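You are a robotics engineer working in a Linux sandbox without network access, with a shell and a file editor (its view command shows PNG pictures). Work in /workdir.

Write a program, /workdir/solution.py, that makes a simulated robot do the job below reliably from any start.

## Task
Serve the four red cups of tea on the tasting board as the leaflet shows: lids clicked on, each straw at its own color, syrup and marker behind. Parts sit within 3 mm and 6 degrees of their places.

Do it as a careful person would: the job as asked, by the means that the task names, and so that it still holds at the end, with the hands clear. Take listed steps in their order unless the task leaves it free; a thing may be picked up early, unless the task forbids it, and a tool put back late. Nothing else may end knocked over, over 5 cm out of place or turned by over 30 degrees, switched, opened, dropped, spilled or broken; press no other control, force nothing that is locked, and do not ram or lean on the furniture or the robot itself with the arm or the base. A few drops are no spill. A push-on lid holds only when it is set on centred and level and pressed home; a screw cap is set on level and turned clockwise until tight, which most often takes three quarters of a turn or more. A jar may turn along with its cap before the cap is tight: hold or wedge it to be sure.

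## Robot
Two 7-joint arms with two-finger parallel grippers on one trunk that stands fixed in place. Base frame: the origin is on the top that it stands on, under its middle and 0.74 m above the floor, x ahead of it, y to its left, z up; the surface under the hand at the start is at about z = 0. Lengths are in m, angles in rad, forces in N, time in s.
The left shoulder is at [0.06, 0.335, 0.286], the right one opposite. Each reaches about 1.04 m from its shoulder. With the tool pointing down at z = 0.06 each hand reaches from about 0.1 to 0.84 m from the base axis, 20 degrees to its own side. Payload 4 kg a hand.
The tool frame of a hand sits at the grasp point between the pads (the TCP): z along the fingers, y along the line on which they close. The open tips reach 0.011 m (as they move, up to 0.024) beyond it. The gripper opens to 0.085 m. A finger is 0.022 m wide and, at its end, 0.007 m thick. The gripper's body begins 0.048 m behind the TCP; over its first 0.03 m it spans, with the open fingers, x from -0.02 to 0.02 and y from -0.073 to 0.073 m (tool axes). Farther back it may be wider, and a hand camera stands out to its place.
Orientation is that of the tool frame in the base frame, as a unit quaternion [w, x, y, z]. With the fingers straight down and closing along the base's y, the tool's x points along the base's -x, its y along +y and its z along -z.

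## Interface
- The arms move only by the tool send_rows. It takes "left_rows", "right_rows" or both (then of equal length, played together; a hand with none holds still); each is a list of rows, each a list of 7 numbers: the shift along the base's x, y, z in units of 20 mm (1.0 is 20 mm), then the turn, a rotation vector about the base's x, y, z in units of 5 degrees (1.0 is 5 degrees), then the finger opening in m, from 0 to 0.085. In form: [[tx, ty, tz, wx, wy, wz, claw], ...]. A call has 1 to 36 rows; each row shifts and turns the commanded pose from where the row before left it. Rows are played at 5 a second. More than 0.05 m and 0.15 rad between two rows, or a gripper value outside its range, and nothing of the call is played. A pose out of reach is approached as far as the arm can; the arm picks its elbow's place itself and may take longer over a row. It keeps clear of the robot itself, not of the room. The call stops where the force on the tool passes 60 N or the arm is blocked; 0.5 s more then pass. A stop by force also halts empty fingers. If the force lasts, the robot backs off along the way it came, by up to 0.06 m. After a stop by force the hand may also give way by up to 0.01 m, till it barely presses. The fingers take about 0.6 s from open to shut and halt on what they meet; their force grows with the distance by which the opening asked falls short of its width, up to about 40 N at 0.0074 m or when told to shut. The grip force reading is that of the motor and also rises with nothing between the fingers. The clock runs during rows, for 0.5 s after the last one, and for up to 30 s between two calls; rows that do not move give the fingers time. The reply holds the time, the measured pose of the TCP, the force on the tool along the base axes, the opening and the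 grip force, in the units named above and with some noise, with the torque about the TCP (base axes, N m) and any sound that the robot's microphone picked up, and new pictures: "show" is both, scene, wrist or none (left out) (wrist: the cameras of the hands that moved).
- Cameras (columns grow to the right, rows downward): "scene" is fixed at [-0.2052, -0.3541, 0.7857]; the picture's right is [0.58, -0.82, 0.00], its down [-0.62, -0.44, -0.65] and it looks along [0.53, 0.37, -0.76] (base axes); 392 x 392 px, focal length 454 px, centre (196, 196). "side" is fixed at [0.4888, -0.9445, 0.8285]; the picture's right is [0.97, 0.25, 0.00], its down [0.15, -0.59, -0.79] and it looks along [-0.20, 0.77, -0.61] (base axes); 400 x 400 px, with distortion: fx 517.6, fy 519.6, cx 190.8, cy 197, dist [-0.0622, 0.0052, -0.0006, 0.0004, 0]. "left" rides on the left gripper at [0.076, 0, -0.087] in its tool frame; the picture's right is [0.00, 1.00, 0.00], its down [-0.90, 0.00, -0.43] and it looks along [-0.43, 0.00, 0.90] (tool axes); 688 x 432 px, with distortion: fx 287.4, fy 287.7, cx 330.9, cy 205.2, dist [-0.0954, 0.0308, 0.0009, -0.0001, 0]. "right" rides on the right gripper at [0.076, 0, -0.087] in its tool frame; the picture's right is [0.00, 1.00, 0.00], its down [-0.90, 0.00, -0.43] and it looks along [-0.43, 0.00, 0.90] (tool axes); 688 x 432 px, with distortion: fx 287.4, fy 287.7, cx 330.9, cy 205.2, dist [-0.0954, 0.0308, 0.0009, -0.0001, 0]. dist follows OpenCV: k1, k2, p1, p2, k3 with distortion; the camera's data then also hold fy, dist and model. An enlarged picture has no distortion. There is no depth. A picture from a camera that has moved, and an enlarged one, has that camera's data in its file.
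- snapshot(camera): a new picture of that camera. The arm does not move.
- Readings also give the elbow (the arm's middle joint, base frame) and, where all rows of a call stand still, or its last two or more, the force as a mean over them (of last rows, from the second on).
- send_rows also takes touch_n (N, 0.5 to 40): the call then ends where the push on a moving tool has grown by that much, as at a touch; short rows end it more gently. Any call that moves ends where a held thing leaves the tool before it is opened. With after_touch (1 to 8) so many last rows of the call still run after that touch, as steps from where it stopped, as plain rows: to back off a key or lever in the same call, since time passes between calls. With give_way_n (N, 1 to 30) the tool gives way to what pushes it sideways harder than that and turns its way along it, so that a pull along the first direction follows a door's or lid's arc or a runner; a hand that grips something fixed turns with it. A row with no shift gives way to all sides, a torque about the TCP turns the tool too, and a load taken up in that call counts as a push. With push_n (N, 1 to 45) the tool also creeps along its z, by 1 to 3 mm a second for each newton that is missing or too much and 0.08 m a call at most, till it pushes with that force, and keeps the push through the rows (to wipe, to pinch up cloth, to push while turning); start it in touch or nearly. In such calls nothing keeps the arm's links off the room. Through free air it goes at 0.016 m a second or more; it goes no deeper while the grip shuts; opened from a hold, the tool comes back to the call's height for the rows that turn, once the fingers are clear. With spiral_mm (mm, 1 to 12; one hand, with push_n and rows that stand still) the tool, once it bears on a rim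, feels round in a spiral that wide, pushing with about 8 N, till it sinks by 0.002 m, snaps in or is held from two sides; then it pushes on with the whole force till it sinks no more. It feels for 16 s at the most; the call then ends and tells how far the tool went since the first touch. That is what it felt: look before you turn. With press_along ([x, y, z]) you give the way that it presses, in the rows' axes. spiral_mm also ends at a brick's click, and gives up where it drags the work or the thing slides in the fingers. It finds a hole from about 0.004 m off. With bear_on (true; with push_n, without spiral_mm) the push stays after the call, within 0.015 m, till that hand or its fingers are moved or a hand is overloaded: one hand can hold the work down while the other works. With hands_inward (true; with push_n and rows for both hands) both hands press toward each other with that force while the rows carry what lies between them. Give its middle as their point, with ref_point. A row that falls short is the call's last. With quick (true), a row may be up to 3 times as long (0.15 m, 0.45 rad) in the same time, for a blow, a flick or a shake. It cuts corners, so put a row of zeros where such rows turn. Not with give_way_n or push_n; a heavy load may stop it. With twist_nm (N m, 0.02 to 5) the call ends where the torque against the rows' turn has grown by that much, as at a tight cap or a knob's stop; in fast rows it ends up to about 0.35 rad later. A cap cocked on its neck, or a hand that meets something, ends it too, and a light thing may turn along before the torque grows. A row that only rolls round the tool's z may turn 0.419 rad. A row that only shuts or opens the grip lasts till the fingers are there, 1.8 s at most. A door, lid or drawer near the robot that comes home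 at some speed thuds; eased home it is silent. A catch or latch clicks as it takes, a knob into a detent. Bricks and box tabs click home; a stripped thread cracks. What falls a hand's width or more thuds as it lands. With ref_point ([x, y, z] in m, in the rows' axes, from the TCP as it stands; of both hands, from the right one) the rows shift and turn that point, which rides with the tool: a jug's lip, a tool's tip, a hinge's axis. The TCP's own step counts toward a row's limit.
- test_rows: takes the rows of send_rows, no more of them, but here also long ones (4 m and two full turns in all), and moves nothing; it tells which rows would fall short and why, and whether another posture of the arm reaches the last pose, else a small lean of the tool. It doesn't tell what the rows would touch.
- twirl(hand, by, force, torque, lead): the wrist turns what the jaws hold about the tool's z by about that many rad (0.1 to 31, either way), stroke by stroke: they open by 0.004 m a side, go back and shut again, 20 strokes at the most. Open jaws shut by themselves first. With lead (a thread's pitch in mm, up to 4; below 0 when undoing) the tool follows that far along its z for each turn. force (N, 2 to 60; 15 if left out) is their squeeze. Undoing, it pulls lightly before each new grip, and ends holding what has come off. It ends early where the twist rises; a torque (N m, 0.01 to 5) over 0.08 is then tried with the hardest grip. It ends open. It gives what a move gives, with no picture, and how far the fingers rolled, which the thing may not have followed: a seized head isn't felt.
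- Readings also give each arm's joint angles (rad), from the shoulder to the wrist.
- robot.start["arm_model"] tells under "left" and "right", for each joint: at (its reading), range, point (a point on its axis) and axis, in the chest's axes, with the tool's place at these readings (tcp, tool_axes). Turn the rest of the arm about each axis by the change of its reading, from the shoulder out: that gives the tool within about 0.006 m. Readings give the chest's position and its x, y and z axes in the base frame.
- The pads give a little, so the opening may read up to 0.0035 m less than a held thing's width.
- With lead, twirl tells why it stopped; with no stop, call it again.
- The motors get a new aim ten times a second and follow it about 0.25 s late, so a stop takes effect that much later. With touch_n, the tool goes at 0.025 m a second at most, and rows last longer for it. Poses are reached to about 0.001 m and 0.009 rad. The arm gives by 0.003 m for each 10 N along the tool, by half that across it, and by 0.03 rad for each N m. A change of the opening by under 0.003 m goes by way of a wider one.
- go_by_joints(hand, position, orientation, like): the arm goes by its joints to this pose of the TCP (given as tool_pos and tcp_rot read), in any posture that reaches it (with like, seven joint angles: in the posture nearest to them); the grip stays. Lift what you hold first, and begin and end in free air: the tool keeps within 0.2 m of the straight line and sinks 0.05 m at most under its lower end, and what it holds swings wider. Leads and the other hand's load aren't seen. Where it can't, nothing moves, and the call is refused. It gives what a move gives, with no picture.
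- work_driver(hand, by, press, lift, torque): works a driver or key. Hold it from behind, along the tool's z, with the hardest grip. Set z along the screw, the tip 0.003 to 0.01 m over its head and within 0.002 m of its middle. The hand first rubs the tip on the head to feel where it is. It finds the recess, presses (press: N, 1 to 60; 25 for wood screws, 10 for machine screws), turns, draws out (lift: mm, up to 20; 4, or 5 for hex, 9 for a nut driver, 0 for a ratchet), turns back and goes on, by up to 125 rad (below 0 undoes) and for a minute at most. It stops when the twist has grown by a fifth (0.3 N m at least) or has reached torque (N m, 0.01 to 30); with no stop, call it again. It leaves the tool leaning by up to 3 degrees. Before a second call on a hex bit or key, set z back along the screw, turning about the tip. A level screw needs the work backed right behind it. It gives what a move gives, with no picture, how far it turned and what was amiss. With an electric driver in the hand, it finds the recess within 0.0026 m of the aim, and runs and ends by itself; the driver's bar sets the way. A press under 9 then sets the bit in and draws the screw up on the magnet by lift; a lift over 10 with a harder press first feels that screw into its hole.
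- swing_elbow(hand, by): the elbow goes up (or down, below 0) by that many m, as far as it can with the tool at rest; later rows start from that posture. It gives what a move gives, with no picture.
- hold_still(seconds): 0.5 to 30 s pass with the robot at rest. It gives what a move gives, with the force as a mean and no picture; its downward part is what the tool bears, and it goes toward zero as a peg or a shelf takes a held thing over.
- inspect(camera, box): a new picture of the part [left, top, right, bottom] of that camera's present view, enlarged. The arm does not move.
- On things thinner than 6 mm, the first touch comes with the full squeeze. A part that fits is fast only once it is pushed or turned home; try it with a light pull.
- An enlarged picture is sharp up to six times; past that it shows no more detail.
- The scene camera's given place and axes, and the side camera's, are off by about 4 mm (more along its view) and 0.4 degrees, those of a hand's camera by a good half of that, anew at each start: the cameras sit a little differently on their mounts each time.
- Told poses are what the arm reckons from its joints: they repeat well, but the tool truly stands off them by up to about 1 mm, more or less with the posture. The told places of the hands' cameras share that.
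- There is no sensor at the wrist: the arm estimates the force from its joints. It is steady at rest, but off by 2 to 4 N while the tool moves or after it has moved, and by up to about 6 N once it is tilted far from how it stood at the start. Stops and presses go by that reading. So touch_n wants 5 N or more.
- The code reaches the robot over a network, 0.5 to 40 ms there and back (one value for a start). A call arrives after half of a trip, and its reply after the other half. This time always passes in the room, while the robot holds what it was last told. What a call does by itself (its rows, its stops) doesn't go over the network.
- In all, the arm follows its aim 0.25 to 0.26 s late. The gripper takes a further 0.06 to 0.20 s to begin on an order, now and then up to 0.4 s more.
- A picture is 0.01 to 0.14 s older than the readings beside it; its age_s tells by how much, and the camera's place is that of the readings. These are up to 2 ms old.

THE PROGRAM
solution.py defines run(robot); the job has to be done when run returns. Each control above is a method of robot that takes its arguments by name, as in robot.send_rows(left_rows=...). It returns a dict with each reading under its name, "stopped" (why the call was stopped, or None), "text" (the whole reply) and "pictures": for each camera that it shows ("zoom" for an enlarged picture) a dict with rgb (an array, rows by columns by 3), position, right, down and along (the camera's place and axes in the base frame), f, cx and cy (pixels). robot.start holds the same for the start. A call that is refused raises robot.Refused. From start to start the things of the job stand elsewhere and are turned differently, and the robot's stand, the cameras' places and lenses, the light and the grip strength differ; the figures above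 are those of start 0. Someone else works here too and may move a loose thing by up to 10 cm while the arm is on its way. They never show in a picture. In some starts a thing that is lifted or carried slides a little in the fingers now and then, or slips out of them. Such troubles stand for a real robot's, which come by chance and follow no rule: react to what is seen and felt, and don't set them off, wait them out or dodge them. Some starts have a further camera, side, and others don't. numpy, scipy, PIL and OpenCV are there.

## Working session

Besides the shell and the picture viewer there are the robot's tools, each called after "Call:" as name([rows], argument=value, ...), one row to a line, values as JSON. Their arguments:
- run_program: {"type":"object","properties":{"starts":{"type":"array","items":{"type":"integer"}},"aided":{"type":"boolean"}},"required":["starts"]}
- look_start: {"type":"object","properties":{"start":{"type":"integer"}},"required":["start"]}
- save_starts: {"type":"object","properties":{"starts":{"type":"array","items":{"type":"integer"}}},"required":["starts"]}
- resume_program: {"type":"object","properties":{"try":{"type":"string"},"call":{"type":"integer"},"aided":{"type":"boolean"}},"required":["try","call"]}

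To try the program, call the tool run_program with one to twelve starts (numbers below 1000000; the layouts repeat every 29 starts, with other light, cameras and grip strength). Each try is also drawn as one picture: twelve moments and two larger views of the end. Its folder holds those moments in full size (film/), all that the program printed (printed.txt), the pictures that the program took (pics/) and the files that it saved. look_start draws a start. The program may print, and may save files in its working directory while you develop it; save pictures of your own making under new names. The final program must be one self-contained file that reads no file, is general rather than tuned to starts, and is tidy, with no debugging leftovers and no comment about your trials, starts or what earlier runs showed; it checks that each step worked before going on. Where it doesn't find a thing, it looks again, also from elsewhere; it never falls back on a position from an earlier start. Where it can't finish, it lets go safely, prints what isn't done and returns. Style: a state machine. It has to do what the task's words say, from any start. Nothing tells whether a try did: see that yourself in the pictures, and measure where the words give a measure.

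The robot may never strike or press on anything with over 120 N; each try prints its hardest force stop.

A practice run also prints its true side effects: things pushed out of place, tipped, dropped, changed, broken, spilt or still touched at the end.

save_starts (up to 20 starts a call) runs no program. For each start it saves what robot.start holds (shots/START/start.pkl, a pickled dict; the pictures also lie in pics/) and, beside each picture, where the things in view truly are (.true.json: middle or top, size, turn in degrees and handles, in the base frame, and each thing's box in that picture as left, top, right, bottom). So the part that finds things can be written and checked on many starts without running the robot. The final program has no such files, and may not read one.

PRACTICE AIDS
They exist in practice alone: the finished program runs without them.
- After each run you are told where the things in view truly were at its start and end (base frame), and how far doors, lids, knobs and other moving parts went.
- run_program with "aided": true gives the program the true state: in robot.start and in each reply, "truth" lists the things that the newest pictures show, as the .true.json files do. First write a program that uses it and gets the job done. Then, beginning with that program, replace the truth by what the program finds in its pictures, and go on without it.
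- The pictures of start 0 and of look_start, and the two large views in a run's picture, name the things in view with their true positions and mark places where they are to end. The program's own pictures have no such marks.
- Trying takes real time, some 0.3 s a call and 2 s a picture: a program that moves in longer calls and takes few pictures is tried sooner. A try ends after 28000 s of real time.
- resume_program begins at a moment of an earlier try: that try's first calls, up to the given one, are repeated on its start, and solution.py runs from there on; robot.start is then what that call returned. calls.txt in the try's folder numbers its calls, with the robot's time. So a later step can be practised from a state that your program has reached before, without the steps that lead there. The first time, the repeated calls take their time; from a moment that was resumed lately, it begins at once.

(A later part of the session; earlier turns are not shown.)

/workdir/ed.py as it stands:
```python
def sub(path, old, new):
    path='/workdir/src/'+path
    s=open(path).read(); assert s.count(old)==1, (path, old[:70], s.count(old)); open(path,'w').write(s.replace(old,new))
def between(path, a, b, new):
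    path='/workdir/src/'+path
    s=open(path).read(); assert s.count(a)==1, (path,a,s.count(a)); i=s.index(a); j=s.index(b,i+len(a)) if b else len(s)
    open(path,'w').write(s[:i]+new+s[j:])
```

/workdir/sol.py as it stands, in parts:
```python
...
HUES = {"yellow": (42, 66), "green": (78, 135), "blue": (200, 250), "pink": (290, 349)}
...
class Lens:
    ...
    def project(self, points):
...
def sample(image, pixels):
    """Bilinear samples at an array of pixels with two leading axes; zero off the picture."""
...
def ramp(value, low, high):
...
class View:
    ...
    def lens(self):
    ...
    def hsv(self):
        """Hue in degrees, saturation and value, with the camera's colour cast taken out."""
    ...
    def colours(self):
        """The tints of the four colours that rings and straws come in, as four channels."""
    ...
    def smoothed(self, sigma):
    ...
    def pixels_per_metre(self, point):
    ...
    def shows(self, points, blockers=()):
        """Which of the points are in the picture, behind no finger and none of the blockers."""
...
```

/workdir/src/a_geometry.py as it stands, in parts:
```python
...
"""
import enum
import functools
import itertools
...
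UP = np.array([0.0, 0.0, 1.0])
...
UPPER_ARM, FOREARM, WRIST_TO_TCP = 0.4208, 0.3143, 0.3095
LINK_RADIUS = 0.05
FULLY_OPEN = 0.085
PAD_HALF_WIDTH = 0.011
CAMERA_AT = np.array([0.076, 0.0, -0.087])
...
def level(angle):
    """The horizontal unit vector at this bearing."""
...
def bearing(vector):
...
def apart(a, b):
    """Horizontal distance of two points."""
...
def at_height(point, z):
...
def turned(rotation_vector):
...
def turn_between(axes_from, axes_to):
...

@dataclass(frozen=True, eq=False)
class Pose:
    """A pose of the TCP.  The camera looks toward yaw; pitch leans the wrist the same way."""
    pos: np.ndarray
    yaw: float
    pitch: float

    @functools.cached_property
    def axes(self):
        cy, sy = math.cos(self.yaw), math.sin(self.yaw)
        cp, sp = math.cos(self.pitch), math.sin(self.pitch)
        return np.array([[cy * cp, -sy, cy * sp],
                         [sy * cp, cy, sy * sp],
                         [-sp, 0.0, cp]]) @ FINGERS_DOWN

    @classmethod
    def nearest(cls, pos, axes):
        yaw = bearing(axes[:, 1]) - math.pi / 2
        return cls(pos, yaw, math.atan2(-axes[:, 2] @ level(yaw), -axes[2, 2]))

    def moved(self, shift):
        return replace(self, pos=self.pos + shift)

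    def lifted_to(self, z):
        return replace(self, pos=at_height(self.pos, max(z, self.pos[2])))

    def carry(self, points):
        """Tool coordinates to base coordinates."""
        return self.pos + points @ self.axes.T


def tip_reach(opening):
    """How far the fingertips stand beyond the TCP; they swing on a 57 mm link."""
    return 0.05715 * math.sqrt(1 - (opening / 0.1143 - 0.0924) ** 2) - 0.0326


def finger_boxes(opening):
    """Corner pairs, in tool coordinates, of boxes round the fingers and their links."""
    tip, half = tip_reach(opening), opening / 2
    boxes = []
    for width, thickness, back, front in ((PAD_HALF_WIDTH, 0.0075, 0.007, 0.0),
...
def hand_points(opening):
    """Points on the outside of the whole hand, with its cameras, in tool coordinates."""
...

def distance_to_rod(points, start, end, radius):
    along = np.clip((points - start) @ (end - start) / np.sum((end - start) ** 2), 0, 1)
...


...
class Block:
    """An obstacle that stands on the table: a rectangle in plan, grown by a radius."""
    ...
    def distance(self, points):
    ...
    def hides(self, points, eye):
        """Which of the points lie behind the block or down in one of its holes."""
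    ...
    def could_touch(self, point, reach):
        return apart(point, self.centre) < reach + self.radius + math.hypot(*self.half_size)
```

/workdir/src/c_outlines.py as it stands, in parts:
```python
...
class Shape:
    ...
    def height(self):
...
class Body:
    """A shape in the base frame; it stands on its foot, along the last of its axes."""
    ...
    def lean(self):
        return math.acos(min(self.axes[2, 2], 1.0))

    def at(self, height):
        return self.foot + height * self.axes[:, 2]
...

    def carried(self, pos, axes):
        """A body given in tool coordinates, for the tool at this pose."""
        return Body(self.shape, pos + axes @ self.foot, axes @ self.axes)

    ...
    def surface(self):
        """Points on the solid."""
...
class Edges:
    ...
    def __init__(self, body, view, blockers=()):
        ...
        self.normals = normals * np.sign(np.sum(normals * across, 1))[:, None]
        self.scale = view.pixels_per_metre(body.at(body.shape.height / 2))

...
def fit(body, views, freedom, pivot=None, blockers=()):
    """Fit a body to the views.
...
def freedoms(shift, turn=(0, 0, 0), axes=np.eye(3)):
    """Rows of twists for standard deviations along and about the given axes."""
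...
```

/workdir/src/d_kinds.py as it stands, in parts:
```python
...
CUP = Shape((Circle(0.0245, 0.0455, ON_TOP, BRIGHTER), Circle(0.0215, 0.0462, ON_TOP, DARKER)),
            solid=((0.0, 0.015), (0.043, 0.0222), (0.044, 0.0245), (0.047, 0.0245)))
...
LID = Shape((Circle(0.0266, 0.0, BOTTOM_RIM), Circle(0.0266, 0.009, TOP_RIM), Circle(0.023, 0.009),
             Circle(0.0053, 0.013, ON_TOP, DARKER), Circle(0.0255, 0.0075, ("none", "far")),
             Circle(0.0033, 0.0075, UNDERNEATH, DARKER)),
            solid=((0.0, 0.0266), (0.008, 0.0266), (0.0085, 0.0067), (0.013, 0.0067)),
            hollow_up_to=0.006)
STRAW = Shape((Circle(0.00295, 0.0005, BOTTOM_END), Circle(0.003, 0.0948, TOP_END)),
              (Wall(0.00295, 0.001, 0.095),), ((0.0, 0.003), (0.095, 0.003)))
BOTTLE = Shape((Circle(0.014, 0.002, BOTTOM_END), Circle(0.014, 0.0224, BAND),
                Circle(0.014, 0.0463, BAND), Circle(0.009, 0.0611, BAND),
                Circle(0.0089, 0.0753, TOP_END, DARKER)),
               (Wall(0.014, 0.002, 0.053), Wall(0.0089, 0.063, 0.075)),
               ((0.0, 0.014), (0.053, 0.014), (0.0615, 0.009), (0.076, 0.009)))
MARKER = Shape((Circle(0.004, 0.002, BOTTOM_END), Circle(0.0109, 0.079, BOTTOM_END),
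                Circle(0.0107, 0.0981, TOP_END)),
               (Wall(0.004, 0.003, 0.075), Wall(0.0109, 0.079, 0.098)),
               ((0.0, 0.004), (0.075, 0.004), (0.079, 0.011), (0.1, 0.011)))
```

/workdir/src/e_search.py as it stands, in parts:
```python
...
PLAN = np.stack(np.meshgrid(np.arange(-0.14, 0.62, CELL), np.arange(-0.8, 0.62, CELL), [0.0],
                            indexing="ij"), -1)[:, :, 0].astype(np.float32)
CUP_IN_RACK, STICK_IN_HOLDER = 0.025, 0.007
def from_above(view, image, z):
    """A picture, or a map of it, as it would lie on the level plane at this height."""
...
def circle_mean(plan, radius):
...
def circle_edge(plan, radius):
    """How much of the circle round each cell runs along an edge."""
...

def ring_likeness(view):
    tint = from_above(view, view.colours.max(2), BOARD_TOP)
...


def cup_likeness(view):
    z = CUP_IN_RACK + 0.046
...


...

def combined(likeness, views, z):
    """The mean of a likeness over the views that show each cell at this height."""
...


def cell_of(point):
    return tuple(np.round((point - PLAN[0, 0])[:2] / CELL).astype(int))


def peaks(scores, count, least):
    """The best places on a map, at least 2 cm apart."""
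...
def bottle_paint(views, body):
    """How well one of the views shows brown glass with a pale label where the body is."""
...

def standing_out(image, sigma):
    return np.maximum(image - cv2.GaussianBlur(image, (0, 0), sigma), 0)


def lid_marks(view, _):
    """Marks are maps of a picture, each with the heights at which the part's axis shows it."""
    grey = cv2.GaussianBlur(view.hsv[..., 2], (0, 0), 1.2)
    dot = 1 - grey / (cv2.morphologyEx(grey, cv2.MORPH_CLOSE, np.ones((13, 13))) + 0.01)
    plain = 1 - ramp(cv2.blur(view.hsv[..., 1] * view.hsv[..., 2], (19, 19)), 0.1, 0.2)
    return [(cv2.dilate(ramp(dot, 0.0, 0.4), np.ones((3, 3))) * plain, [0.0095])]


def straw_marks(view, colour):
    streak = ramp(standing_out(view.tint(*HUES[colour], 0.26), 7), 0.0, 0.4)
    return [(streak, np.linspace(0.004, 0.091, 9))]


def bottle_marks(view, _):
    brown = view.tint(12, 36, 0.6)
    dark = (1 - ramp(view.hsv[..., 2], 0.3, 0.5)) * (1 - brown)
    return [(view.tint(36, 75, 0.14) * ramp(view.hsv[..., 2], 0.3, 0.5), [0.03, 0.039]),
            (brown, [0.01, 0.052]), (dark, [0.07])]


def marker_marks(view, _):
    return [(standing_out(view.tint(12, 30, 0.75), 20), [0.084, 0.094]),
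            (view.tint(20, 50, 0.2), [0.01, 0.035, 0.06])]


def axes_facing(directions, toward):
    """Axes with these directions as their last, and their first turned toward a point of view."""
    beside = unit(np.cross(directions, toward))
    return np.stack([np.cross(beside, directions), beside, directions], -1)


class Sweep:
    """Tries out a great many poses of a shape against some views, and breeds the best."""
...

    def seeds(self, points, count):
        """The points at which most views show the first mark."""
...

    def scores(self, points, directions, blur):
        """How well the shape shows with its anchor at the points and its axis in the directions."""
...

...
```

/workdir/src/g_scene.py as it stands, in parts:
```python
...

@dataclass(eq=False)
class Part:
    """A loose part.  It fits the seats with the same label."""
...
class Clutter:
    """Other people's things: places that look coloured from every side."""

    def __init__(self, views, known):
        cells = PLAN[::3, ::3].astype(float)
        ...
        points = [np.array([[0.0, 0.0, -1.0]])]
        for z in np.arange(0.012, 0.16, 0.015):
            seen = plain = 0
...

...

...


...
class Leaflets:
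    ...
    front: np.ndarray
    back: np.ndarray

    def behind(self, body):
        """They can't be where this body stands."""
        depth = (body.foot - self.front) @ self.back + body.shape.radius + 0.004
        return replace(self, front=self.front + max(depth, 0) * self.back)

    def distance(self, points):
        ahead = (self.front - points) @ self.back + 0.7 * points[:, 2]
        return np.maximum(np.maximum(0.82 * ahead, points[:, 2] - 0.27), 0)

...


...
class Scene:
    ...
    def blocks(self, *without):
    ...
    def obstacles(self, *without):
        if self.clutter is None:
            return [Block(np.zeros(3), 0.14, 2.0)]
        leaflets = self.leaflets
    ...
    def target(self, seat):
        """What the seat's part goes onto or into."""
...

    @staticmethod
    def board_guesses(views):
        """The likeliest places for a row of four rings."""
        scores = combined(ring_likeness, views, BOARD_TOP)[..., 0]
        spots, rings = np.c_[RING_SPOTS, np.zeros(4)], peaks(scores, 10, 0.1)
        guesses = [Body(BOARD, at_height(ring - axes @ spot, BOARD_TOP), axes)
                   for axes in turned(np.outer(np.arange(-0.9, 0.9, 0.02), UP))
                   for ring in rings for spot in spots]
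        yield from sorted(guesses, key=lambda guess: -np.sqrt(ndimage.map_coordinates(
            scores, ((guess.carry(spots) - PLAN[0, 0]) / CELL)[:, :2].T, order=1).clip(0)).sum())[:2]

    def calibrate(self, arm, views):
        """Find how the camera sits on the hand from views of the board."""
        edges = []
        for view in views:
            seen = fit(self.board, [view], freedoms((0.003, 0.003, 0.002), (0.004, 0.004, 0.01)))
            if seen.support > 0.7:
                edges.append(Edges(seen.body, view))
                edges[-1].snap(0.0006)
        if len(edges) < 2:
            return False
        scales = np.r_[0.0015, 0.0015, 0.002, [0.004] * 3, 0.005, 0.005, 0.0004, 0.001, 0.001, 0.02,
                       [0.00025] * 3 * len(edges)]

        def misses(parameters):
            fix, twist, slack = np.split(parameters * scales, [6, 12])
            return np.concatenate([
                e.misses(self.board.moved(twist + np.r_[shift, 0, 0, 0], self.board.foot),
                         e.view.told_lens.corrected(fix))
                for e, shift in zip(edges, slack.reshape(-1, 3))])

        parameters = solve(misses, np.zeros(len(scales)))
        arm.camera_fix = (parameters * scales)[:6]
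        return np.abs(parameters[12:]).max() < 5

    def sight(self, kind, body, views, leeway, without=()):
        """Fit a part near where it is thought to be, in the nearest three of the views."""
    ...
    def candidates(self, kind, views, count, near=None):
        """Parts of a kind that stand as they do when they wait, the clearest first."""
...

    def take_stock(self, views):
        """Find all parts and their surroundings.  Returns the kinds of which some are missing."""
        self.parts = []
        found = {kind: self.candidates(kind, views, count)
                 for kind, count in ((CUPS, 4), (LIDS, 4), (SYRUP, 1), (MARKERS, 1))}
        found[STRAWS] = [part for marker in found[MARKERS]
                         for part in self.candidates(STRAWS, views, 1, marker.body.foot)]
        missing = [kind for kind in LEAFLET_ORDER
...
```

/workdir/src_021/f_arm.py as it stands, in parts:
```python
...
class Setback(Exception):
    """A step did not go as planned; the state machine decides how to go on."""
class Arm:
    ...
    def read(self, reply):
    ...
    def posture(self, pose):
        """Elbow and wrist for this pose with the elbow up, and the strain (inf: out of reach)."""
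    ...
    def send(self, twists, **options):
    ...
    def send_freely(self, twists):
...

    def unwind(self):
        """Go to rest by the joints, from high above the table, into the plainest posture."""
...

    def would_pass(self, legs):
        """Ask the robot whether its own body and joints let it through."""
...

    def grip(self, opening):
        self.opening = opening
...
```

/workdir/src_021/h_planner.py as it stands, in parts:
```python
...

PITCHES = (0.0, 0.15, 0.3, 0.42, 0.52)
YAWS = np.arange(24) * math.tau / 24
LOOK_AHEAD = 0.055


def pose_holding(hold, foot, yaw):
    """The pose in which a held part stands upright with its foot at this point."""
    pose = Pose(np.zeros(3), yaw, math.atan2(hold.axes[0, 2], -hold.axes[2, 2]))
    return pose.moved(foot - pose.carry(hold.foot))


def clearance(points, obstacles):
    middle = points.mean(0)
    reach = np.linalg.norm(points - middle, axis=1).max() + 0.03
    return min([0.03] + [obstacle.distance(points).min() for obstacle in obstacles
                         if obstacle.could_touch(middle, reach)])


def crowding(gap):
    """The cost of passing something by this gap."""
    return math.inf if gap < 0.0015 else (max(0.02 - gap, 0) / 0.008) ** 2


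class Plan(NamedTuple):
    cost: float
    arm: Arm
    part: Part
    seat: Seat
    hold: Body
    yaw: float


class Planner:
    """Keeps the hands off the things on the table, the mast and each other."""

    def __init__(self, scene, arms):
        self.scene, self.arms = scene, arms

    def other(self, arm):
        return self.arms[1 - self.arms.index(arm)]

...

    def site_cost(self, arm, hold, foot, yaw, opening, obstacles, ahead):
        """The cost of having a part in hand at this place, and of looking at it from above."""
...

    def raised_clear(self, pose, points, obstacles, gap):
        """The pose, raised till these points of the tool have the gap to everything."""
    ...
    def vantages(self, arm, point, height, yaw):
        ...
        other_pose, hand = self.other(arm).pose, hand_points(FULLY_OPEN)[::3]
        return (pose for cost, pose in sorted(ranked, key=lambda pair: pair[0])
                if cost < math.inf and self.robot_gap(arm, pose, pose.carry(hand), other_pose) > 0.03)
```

```bash
cd /workdir && cat > e1.py <<'EOF'
from ed import *
# ---------------- geometry
sub('a_geometry.py','''@dataclass(frozen=True, eq=False)
class Pose:
    """A pose of the TCP.  The camera''','''class Frame(NamedTuple):
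    """Any pose of the TCP."""
    pos: np.ndarray
    axes: np.ndarray


@dataclass(frozen=True, eq=False)
class Pose:
    """A pose of the TCP that closes level.  The camera''')
sub('a_geometry.py','''looks toward yaw; pitch leans the wrist the same way."""''','''looks toward yaw; pitch leans the wrist there."""''')
sub('a_geometry.py','''def distance_to_rod(''','''@dataclass(frozen=True)
class Grip:
    """Finger openings: to go round a part, as read when it is held, and as asked for to hold it."""
    opening: float
    width: float
    squeeze: float

    @functools.cached_property
    def points(self):
        """The open hand, and where its fingertips will be when they have closed."""
        tips = [(x, y, tip_reach(self.width)) for x in (-PAD_HALF_WIDTH, PAD_HALF_WIDTH)
                for y in (-self.width / 2, self.width / 2)]
        return np.concatenate([hand_points(self.opening), tips])


def distance_to_rod(''')
sub('a_geometry.py','''        return apart(point, self.centre) < reach + self.radius + math.hypot(*self.half_size)

''','''        return apart(point, self.centre) < reach + self.radius + math.hypot(*self.half_size)


TABLE = Block(np.zeros(3), 0.0, 2.0)

''')
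# ---------------- outlines
sub('c_outlines.py','''        return math.acos(min(self.axes[2, 2], 1.0))

''','''        return math.acos(np.clip(self.axes[2, 2], -1, 1))

    @property
    def middle(self):
        return self.at(self.shape.height / 2)

''')
sub('c_outlines.py','''    def carried(self, pos, axes):
        """A body given''','''    def flipped(self):
        return Body(self.shape, self.at(self.shape.height), self.axes * (1, -1, -1))

    def carried(self, pos, axes):
        """A body given''')
sub('c_outlines.py','view.pixels_per_metre(body.at(body.shape.height / 2))','view.pixels_per_metre(body.middle)')
# ---------------- search
between('e_search.py','def cup_likeness(view):','def combined(','''def cup_likeness(view, z):
    white = from_above(view, view.smoothed(0.5).min(2), z + 0.046)
    red = from_above(view, view.tint(-5, 10, 0.6), z + 0.046)
    return ((circle_edge(white, 0.0255) + circle_edge(white, 0.0205)) / 2
            * (ramp(circle_mean(red, 0.03), 0.0, 0.15) if z == CUP_IN_RACK else 1))


def lid_likeness(view, z):
    grey = view.smoothed(0.5).mean(2)
    top, boss = from_above(view, grey, z + 0.007), from_above(view, grey, z + 0.0105)
    hole = 1 - circle_mean(boss, 0.001) / (circle_mean(boss, 0.013) + 1)
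    plain = 1 - ramp(circle_mean(from_above(view, view.hsv[..., 1], z + 0.007), 0.015), 0.15, 0.3)
    return (circle_edge(top, 0.027) + np.clip(ndimage.maximum_filter(hole, 3), 0, 0.4)) * plain


def straw_likeness(view, z):
    """One channel for each colour."""
    column = np.stack([from_above(view, view.colours, z + h) for h in np.linspace(0.029, 0.091, 5)])
    column = 0.5 * (column.mean(0) + column.min(0))
    return column - circle_mean(column, 0.008)


def marker_likeness(view, z):
    orange = view.tint(12, 30, 0.75)
    top, neck = (from_above(view, orange, z + height) for height in (0.099, 0.081))
    return (np.minimum(circle_mean(top, 0.007), circle_mean(neck, 0.007))
            - circle_mean(top, 0.017))


def bottle_likeness(view, z):
    brown = view.tint(12, 36, 0.6)
    cap = from_above(view, (1 - ramp(view.hsv[..., 2], 0.3, 0.5)) * (1 - brown), z + 0.075)
    shoulder = from_above(view, brown, z + 0.053)
    return (circle_mean(cap, 0.005)
            * ramp(circle_mean(shoulder, 0.012) - circle_mean(shoulder, 0.026), 0.0, 0.5))


''')
between('e_search.py','def ring_likeness(view):','def cup_likeness','''def ring_likeness(view, z):
    """A likeness is a map of how well the thing would show, standing there at this height."""
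    tint = from_above(view, view.colours.max(2), z)
    return circle_mean(tint, 0.024) - circle_mean(tint, 0.033)


''')
between('e_search.py','def combined(','def cell_of','''def combined(likeness, views, z, height=0.0):
    """The mean of a likeness over the views that show a thing of this height in each cell."""
    total = weights = 0
    for view in views:
        shown = cv2.blur(from_above(view, view.clear, z + 0.7 * height), (17, 17))
        distance2 = np.sum((PLAN + (z + 0.7 * height) * UP - view.lens.origin) ** 2, 2)
        weight = (ramp(shown, 0.7, 1.0) * 0.1 / distance2)[..., None]
        total, weights = total + weight * np.atleast_3d(likeness(view, z)), weights + weight
    return (total / np.maximum(weights, 0.1)).astype(np.float32)


''')
between('e_search.py','def standing_out(','def axes_facing','''def standing_out(image, sigma):
    return np.maximum(image - cv2.GaussianBlur(image, (0, 0), sigma), 0)


def lid_marks(view, pixels_per_mm, _):
    """Marks are maps of a picture, each with the heights at which the part's axis shows it."""
    def square(mm):
        return np.ones((2 * round(mm * pixels_per_mm / 2) + 1,) * 2)

    grey = cv2.GaussianBlur(view.hsv[..., 2], (0, 0), 1.2 * pixels_per_mm)
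    dot = 1 - grey / (cv2.morphologyEx(grey, cv2.MORPH_CLOSE, square(12)) + 0.01)
    plain = 1 - ramp(cv2.blur(view.hsv[..., 1] * view.hsv[..., 2], square(18).shape), 0.1, 0.2)
    return [(cv2.dilate(ramp(dot, 0.0, 0.4), square(2.5)) * plain, [0.0095])]


def straw_marks(view, pixels_per_mm, colour):
    streak = standing_out(view.tint(*HUES[colour], 0.26), 7 * pixels_per_mm)
    return [(ramp(streak, 0.0, 0.4), np.linspace(0.004, 0.091, 9))]


def bottle_marks(view, *_):
    brown, light = view.tint(12, 36, 0.6), ramp(view.hsv[..., 2], 0.3, 0.5)
    return [(view.tint(36, 75, 0.14) * light, [0.03, 0.039]), (brown, [0.01, 0.052]),
            ((1 - light) * (1 - brown), [0.07])]


def marker_marks(view, pixels_per_mm, _):
    return [(standing_out(view.tint(12, 30, 0.75), 20 * pixels_per_mm), [0.084, 0.094]),
            (view.tint(20, 50, 0.2), [0.01, 0.035, 0.06])]


''')
between('e_search.py','    def seeds(self','    def scores(','''    def seeds(self, centre, reach, blocks):
        """The points near the centre, outside the blocks, where the views show the first mark."""
        ticks = np.arange(-reach, reach, 0.003)
        plane = np.stack(np.meshgrid(ticks + centre[0], ticks + centre[1], [0.0]), -1)[:, :, 0]
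        points, scores = [], []
        for z in np.arange(max(centre[2] - reach, 0.003), min(centre[2] + reach, 0.13), 0.004):
            layer, marked, shown = plane + z * UP, 0, 0
            for view, marks in zip(self.views, self.marks):
                pixels = view.lens.project(layer)
                clear = sample(view.clear, pixels)
                marked, shown = marked + clear * sample(marks[0][0], pixels), shown + clear
            points.append(layer.reshape(-1, 3))
            scores.append((marked / (shown + 1)).ravel())
        best = np.concatenate(points)[np.argsort(-np.concatenate(scores))[:6000]]
        free = np.min([block.distance(best) for block in blocks], 0) > 0
        return best[np.argsort(~free, kind="stable")[:500]]

''')
# ---------------- arm
between('f_arm.py','    def unwind(self):','    def would_pass','''    def go_by_joints(self, goal, like):
        x, y, z, w = Rotation.from_matrix(goal.axes).as_quat().tolist()
        self.read(self.robot.go_by_joints(hand=self.side, position=goal.pos.tolist(),
                                          orientation=[w, x, y, z], like=like))
        if self.stopped:
            raise Setback(f"the {self.side} arm stopped: {self.stopped}")

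    def unwind(self):
        """Go to rest by the joints, from high above the table, into the plainest posture."""
        self.shift(max(self.rest.pos[2] - self.pos[2], 0) * UP, 0.03)
        self.go_by_joints(self.rest, like=[-1.1, 0.3, 0.0, 1.4, 0.0, 1.4, 2.3])

''')
between('f_arm.py','''    @staticmethod
    def straight(''','    def grip(self','''    @staticmethod
    def straight(vector, step, turn=np.zeros(3)):
        count = math.ceil(max(np.linalg.norm(vector) / step, np.linalg.norm(turn) / 0.05))
        count = min(max(count, 1), 35)
        return [np.r_[vector, turn] / count] * count + [np.zeros(6)]

    def shift(self, vector, step=0.015):
        self.send_freely(self.straight(vector, step))

    def feel(self, vector, step=0.005):
        """Shift till something is touched.  True if it was."""
        if self.send(self.straight(vector, step), touch_n=6):
            return False
        if "as much as was asked" not in self.report:
            raise Setback(f"the {self.side} arm stopped: {self.stopped or 'out of reach'}")
        return True

    def ease_off(self):
        """Take the spring out of a downward push."""
        if self.force[2] > 3:
            self.shift((self.force[2] - 2) / ARM_STIFFNESS * UP)

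    def settle(self, goal, point=np.zeros(3), tolerance=0.0004):
        """Close in on the goal at a point of the tool; the joints stick, so small steps are cut."""
        for attempt in range(5):
            turn = turn_between(self.axes, goal.axes)
            error = goal.pos - self.pos + (goal.axes - self.axes) @ point
            if np.linalg.norm(turn) > 0.006 and attempt < 2:
                self.send_freely(self.straight(goal.pos - self.pos, 0.015, turn))
            elif np.linalg.norm(error * (1, 1, 0.4)) > tolerance:
                self.shift(error * (0.6 if np.linalg.norm(error) < 0.002 else 1.0))
            else:
                break

''')
sub('a_geometry.py','LINK_RADIUS = 0.05\n','LINK_RADIUS = 0.05\nARM_STIFFNESS = 3300\n')
# ---------------- scene
between('g_scene.py','''@dataclass(frozen=True, eq=False)
class Kind:''','''@dataclass(eq=False)
class Seat:''','''@dataclass(frozen=True, eq=False)
class Kind:
    """How a kind of part is found, gripped and seated.  Heights are those of its foot."""
    name: str
    shape: Shape
    likeness: Callable
    grip: Grip
    rest: float                 # where it waits
    tips: float                 # the fingertips above its foot when it is gripped
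    entry: float                # above the foot of its target as the two meet
    home: float                 # above the foot of its target when it is seated
    marks: Callable = None      # the rest is for a part that has fallen over
    lying_grip: Grip = None
    lying_heights: tuple = ()   # where along its axis it may be picked up
    lying_depths: tuple = ()    # how far below the axis the fingertips may go

    def hold(self, pitch):
        """The part in tool coordinates, gripped upright by a hand with this pitch."""
        return self.lying_hold(pitch, 0.0, self.tips, 0.0)

    def lying_hold(self, pitch, lean, height, depth):
        """The same with the part leaning by this much toward the hand's yaw."""
        up, axes = Pose(UP, 0.0, pitch).axes[2], Pose(UP, 0.0, pitch - lean).axes.T
        off_centre = np.clip(PAD_HALF_WIDTH * math.sin(pitch), -0.005, 0.005)
        corner_drop = (PAD_HALF_WIDTH - abs(off_centre)) * abs(math.sin(pitch))
        gripped = (-off_centre, 0, tip_reach(self.grip.width)) + (depth - corner_drop) * up
        return Body(self.shape, gripped - height * axes[:, 2], axes)


CUPS = Kind("cup", CUP, cup_likeness, Grip(0.062, 0.047, 0.044),
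            rest=CUP_IN_RACK, tips=0.032, entry=0.0, home=-0.0125)
LIDS = Kind("lid", LID, lid_likeness, Grip(0.066, 0.054, 0.047),
            rest=0.0, tips=0.002, entry=0.047, home=0.042,
            marks=lid_marks, lying_grip=Grip(0.063, 0.054, 0.047),
            lying_heights=(0.0045,), lying_depths=(0.006, 0.003))
STRAWS = Kind("straw", STRAW, straw_likeness, Grip(0.018, 0.006, 0.001),
              rest=STICK_IN_HOLDER, tips=0.0705, entry=0.013, home=-0.038,
              marks=straw_marks, lying_grip=Grip(0.012, 0.006, 0.001),
              lying_heights=tuple(np.linspace(0.004, 0.091, 11)), lying_depths=(0.003,))
SYRUP = Kind("syrup bottle", BOTTLE, bottle_likeness, Grip(0.042, 0.028, 0.021),
             rest=0.0, tips=0.04, entry=0.0, home=-0.018,
             marks=bottle_marks, lying_grip=Grip(0.037, 0.028, 0.021),
             lying_heights=(0.01, 0.02), lying_depths=(0.009, 0.005))
MARKERS = Kind("marker", MARKER, marker_likeness, Grip(0.035, 0.0216, 0.015),
               rest=STICK_IN_HOLDER, tips=0.08, entry=0.0, home=-0.022,
               marks=marker_marks, lying_grip=Grip(0.014, 0.008, 0.002),
               lying_heights=tuple(np.linspace(0.008, 0.062, 7)), lying_depths=(0.006, 0.003))
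LEAFLET_ORDER = (CUPS, LIDS, STRAWS, SYRUP, MARKERS)


@dataclass(eq=False)
class Part:
    """A loose part.  It fits the seats with the same label."""
    kind: Kind
    body: Body
    label: object = None
    setbacks: int = 0

    @property
    def fallen(self):
        return self.body.lean > 0.09

    @property
    def block(self):
        points = self.body.surface()
        return Block(self.body.middle, points[:, 2].max(),
                     np.linalg.norm((points - self.body.middle)[:, :2], axis=1).max())


''')
sub('g_scene.py','''    """Other people's things: places that look coloured from every side."""
''','''    """Other people's things: places that look coloured from every side."""
    top = 0.16
''')
sub('g_scene.py','np.arange(0.012, 0.16, 0.015)','np.arange(0.012, self.top, 0.015)')
sub('g_scene.py','''    back: np.ndarray

''','''    back: np.ndarray
    top = 0.27

''')
sub('g_scene.py','points[:, 2] - 0.27), 0)','points[:, 2] - self.top), 0)')
sub('g_scene.py','''depth = (body.foot - self.front) @ self.back + body.shape.radius + 0.004''','''depth = np.max(-self.ahead(body.surface())) + 0.004''')
sub('g_scene.py','''    def behind(self, body):''','''    def ahead(self, points):
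        return (self.front - points) @ self.back + 0.7 * points[:, 2]

    def behind(self, body):''')
sub('g_scene.py','''        ahead = (self.front - points) @ self.back + 0.7 * points[:, 2]
        return np.maximum(np.maximum(0.82 * ahead,''','''        return np.maximum(np.maximum(0.82 * self.ahead(points),''')
between('g_scene.py','    def sight(self','    def take_stock','''    def sight(self, part, views, leeway, hidden=()):
        """Fit a part near where it is thought to be, in the nearest three of the views."""
        body, blockers = part.body, [*self.blockers(part), *hidden]
        views = sorted((view for view in views if view.shows(body.middle[None]).all() or len(views) < 4),
                       key=lambda view: np.linalg.norm(view.lens.origin - body.middle))[:3]
        tilt = freedoms((0, 0, 0), (0.02, 0.02, 0) if part.fallen else (0, 0, 0), body.axes)
        return fit(body, views, np.r_[freedoms((leeway, leeway, 0.0007)), tilt], body.middle, blockers)

    def standing(self, kind, views, count, z, near=None):
        """Parts of a kind that stand upright at this height, the clearest first."""
        scores = combined(kind.likeness, views, z, kind.shape.height)
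        if near is not None:
            scores[np.linalg.norm(PLAN - at_height(near, 0.0), axis=2) > 0.26] = 0
        known, found = [part.body.foot for part in self.parts if part.kind is kind], []
        for channel, label in enumerate(HUES if kind is STRAWS else [None]):
            layer, fits = scores[..., channel], []
            spots = [spot for spot in peaks(layer, count + 8, 0.1)
                     if all(apart(spot, foot) > 0.02 for foot in known)]
            for spot in spots[:count + 3]:
                part = Part(kind, Body(kind.shape, at_height(spot, z)), label)
                holder = [Block(spot, z + 0.021, 0.02)] if z == STICK_IN_HOLDER else []
                part.body, support = self.sight(part, views, 0.004, holder)
                if (support > 0.33 and layer[cell_of(spot)] > 0.4 * layer.max()
                        and (kind is not SYRUP or bottle_paint(views, part.body) > 0.3)):
                    fits.append((support + layer[cell_of(spot)], part))
            found += [part for _, part in sorted(fits, key=lambda pair: -pair[0])[:count]]
        return found

    def lying(self, part, views, centre, reach):
        """The likeliest bodies of a part that may lie in any way near the centre."""
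        if not part.kind.marks:
            return []
        sweep = Sweep(part.kind.shape, views, [
            part.kind.marks(view, view.pixels_per_metre(centre) / 1000, part.label) for view in views])
        return sweep.best(sweep.seeds(centre, reach, self.blocks(part)), 6)

    def best_fits(self, part, bodies, views):
        """The bodies, fitted freely, the clearest first, without those that are other parts."""
        others = [p.body.middle for p in self.parts if p is not part and p.kind is part.kind]
        fits = (fit(body, views, freedoms((0.001, 0.001, 0.002), (0.03, 0.03, 0), body.axes),
                    body.middle, self.blockers(part)) for body in bodies)
        return sorted((seen for seen in fits
                       if all(np.linalg.norm(seen.body.middle - other) > 0.012 for other in others)),
                      key=lambda seen: -seen.support)

''')
sub('g_scene.py','''self.candidates(kind, views, count)''','''self.standing(kind, views, count, kind.rest)''')
sub('g_scene.py','''self.candidates(STRAWS, views, 1, marker.body.foot)''','''self.standing(STRAWS, views, 1, STRAWS.rest, marker.body.foot)''')
EOF
python3 e1.py
```

```text
(no output)
```

```bash
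cd /workdir && cat > e1.py <<'EOF'
from ed import *
sub('a_geometry.py','import enum\n','import collections\nimport enum\n')
sub('g_scene.py','''    setbacks: int = 0
''','''    setbacks: collections.Counter = field(default_factory=collections.Counter)
''')
between('g_scene.py','    def lying(self','    def take_stock','''    def lying(self, part, views, centre, reach):
        """The likeliest bodies of a lost part that may lie in any way near the centre."""
        if not part.kind.marks:
            return []
        sweep = Sweep(part.kind.shape, views, [
            part.kind.marks(view, view.pixels_per_metre(centre) / 1000, part.label) for view in views])
        return sweep.best(sweep.seeds(centre, reach, self.blocks()), 6)

    def best_fits(self, part, bodies, views):
        """Bodies for a lost part, fitted freely, the clearest first; one for each place."""
        places, fits = [p.body.middle for p in self.parts if p.kind is part.kind], []
        for seen in sorted((fit(body, views, freedoms((0.001, 0.001, 0.002), (0.03, 0.03, 0), body.axes),
                                body.middle, self.blockers()) for body in bodies),
                           key=lambda seen: -seen.support):
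            if all(np.linalg.norm(seen.body.middle - place) > 0.015 for place in places):
                places.append(seen.body.middle)
                fits.append(seen)
        return fits

    def guesses(self, part, views, centre):
        """Where a lost part seems to stand or lie."""
        bodies = self.lying(part, views, centre, 0.2)
        for z in {part.kind.rest, 0.0, 0.035} if part.kind is not STRAWS else ():
            bodies += [new.body for new in self.standing(part.kind, views, 2, z, centre)]
        return [seen.body for seen in self.best_fits(part, bodies, views)[:3] if seen.support > 0.3]

    def confirm(self, part, guess, views):
        """Take a lost part back into stock if close views show it near the guess."""
        bodies = [guess, *self.lying(part, views, guess.middle, 0.05)]
        fits = self.best_fits(part, bodies + [body.flipped() for body in bodies], views)
        if not fits or fits[0].support < 0.45:
            return False
        part.body = fits[0].body
        if part.kind is STRAWS and part.body.lean > math.pi / 2:
            part.body = part.body.flipped()
        if not part.fallen:
            part.body = Body(part.kind.shape, part.body.middle - part.kind.shape.height / 2 * UP)
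        self.parts.append(part)
        return True

''')
sub('g_scene.py','''            return [Block(np.zeros(3), 0.14, 2.0)]''','''            return [replace(TABLE, top=0.14)]''')

between('h_planner.py','PITCHES = ','def clearance(','''PITCHES = (0.0, 0.15, 0.3, 0.42, 0.52)
YAWS = np.arange(24) * math.tau / 24
LOOK_AHEAD = 0.055
MEETING_POINT = np.array([0.38, 0.0, 0.36])


def slant(hold):
    """The pitch of the hand at which a held part stands upright."""
    return math.atan2(hold.axes[0, 2], -hold.axes[2, 2])


def lies_across(hold):
    """Whether a part is held so that it can't be seated without a new grip."""
    return abs(slant(hold)) > 1.1


def gripped_height(hold):
    """How far up its axis a held part passes the fingertips."""
    return ((0, 0, 0.02) - hold.foot) @ hold.axes[:, 2]


def lean_toward(body, yaw):
    return math.atan2(body.axes[:, 2] @ level(yaw), body.axes[2, 2])


def gripping_yaws(body):
    """The yaws at which the fingers close square to the body's axis."""
    return bearing(body.axes[:, 2]) + YAWS[::12] if math.sin(body.lean) > 0.25 else YAWS


def pose_holding(hold, foot, yaw):
    """The pose in which a held part stands upright with its foot at this point."""
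    pose = Pose(np.zeros(3), yaw, slant(hold))
    return pose.moved(foot - pose.carry(hold.foot))


def pose_gripping(hold, body, yaw):
    """The pose, at about this yaw, in which the hand has the body in this hold."""
    yaw = max(gripping_yaws(body), key=lambda other: math.cos(other - yaw))
    pose = Pose(np.zeros(3), yaw, math.remainder(slant(hold) + lean_toward(body, yaw), math.tau))
    height = gripped_height(hold)
    return pose.moved(body.at(height) - pose.carry(hold.at(height)))


def frame_gripping(hold, body):
    """The one frame in which the hand has the body exactly in this hold."""
    axes = body.axes @ hold.axes.T
    return Frame(body.foot - axes @ hold.foot, axes)


''')
sub('h_planner.py','''    hold: Body
    yaw: float
''','''    hold: Body
    grip: Grip
    yaw: float
''')
between('h_planner.py','    def site_cost(','    def raised_clear(','''    def site_cost(self, arm, pose, grip, obstacles, ahead=0.0):
        """The cost of working in this pose, and of looking from above it."""
        above = pose.moved(0.09 * UP + ahead * level(pose.yaw))
        cost = arm.posture(pose)[2] + 0.5 * arm.posture(above)[2]
        if cost < math.inf:
            hand = pose.carry(grip.points)
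            floor = hand[:, 2].min() + 0.002
            cost += crowding(clearance(hand, [o for o in (*obstacles, TABLE) if o.top > floor]))
        if cost < math.inf:
            cost += max(crowding(self.robot_gap(arm, p, p.carry(grip.points[::3]),
                                                self.other(arm).rest) - 0.003) for p in (pose, above))
        return cost

    def pick_yaws(self, arm, part, hold, grip):
        """Costs and yaws for taking a part, the best first."""
        obstacles, ranked = self.scene.obstacles(part), []
        others = [p.body for p in self.scene.parts
                  if p is not part and apart(p.body.foot, part.body.foot) < 0.1]
        axis = np.linspace(part.body.at(0.03), part.body.at(part.kind.shape.height), 6)
        for yaw in gripping_yaws(part.body):
            pose = pose_gripping(hold, part.body, yaw)
            hidden = sum(body.hides(axis, pose.carry(CAMERA_AT)).mean() for body in others)
            ranked.append((self.site_cost(arm, pose, grip, obstacles) + 2 * hidden, yaw))
        return sorted(ranked)

    def place_yaws(self, arm, seat, hold, part):
        """Costs and yaws for seating a held part, the best first."""
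        stack = [part, *(s.part for s in (seat.below, seat.below and seat.below.below) if s)]
        obstacles = self.scene.obstacles(*stack)
        foot = self.scene.target(seat).foot + seat.kind.home * UP
        return sorted((self.site_cost(arm, pose_holding(hold, foot, yaw), seat.kind.grip, obstacles,
                                      LOOK_AHEAD), yaw) for yaw in YAWS)

    def direct_plans(self, arm, seats, parts):
        """Ways to take a part by its top; one that can't be seated so is set down on the way."""
        kind = seats[0].kind
        for pitch in PITCHES:
            hold = kind.hold(pitch)
            places = [min(self.place_yaws(arm, seat, hold, parts[0])[0][0], 30) for seat in seats]
            for part in parts:
                pick, yaw = self.pick_yaws(arm, part, hold, kind.grip)[0]
                for seat, place in zip(seats, places):
                    yield Plan(pick + place + 2.5 * pitch, arm, part, seat, hold, kind.grip, yaw)

    def rescue_plans(self, arm, seats, part):
        """Ways to take a part as it lies, in order to pass it to the other hand."""
        kind, obstacles = part.kind, self.scene.obstacles(part)
        for yaw, pitch, height, depth in itertools.product(
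                gripping_yaws(part.body), (-0.25, 0.0, 0.25, 0.45), kind.lying_heights, kind.lying_depths):
            hold = kind.lying_hold(pitch, lean_toward(part.body, yaw), height, depth)
            if lies_across(hold):
                cost = (self.site_cost(arm, pose_gripping(hold, part.body, yaw), kind.lying_grip, obstacles)
                        + 6 + 4 * abs(pitch) + 20 * abs(height - kind.shape.height / 2) - 300 * depth)
                yield from (Plan(cost, arm, part, seat, hold, kind.lying_grip, yaw) for seat in seats)

    def next_plan(self, seats, parts, active):
        """The cheapest move out of the cheapest way to fill the seats."""
        options = {}
        for arm in self.arms:
            for plan in itertools.chain(self.direct_plans(arm, seats, parts), *(
                    self.rescue_plans(arm, seats, part) for part in parts if part.fallen)):
                part, seat = plan.part, plan.seat
                cost = (plan.cost + 0.4 * (arm is not active) + 2 * part.setbacks[arm]
                        + apart(part.body.foot, self.scene.target(seat).foot))
                best = options[part, seat].cost if (part, seat) in options else math.inf
                if part.label == seat.label and cost < best:
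                    options[part, seat] = plan._replace(cost=cost)
        ways = [[options[pair] for pair in zip(some_parts, some_seats) if pair in options]
                for some_parts in itertools.permutations(parts, min(len(parts), len(seats)))
                for some_seats in itertools.combinations(seats, len(some_parts))]
        way = min(ways, key=lambda plans: sum(plan.cost - 1000 for plan in plans))
        return min(way, key=lambda plan: (not plan.part.fallen, plan.cost), default=None)

    @staticmethod
    def offer(arm, hold):
        """The pose in which a hand holds out a part with its top toward the other hand."""
        angle = slant(hold)
        return Pose(MEETING_POINT, arm.sign * math.copysign(math.pi / 2, angle), angle / 2)

    def taking_holds(self, plan, offered):
        """Holds in which the other hand can take the offered part and seat it, the best first."""
        giver, taker, kind = plan.arm, self.other(plan.arm), plan.part.kind
        hand = spatial.cKDTree(giver.pos + hand_points(plan.grip.width) @ giver.axes.T)
        ranked = []
        for pitch in PITCHES:
            upright = kind.hold(pitch)
            place = min(self.place_yaws(taker, plan.seat, upright, plan.part)[0][0], 30)
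            for spin in YAWS[::6]:
                hold = replace(upright, axes=upright.axes @ turned(spin * UP))
                frame = frame_gripping(hold, offered)
                gap = hand.query(frame.pos + kind.grip.points @ frame.axes.T)[0].min()
                ranked.append((place + 2.5 * pitch + crowding(gap) - 0.3 * frame.axes[2, 0], hold))
        return [hold for cost, hold in sorted(ranked, key=lambda pair: pair[0]) if cost < math.inf]

    def free_spots(self, hold, near, obstacles):
        """Places on the table with room for a held part and a hand, the nearest first."""
        cells = PLAN[::10, ::10].reshape(-1, 3).astype(float)
        room = np.min([obstacle.distance(cells + 0.01 * UP) for obstacle in obstacles], 0)
        cells = cells[(room > 0.044) & (cells[:, 0] > 0.1) & (np.abs(cells[:, 1]) < 0.4)]
        return sorted(cells, key=lambda cell: apart(cell, near))

''')
sub('h_planner.py','''        return (pose for cost, pose in sorted(ranked, key=lambda pair: pair[0])
                if cost < math.inf and self.robot_gap(arm, pose, pose.carry(hand), other_pose) > 0.03)''',
'''        obstacles = self.scene.obstacles()
        return (pose for cost, pose in sorted(ranked, key=lambda pair: pair[0])
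                if cost < math.inf and clearance(pose.carry(hand), obstacles) > 0.025
                and self.robot_gap(arm, pose, pose.carry(hand), other_pose) > 0.03)''')
EOF
python3 e1.py; grep -n "Clutter" -A22 src/g_scene.py | sed -n 1,30p | grep -n distance
```

```text
9:93-            filled &= block.distance(cells.reshape(-1, 3)).reshape(filled.shape) > 0.015
21:105-    def distance(self, points):
22:106-        return self.tree.query(points, distance_upper_bound=0.05)[0] - 0.005
```

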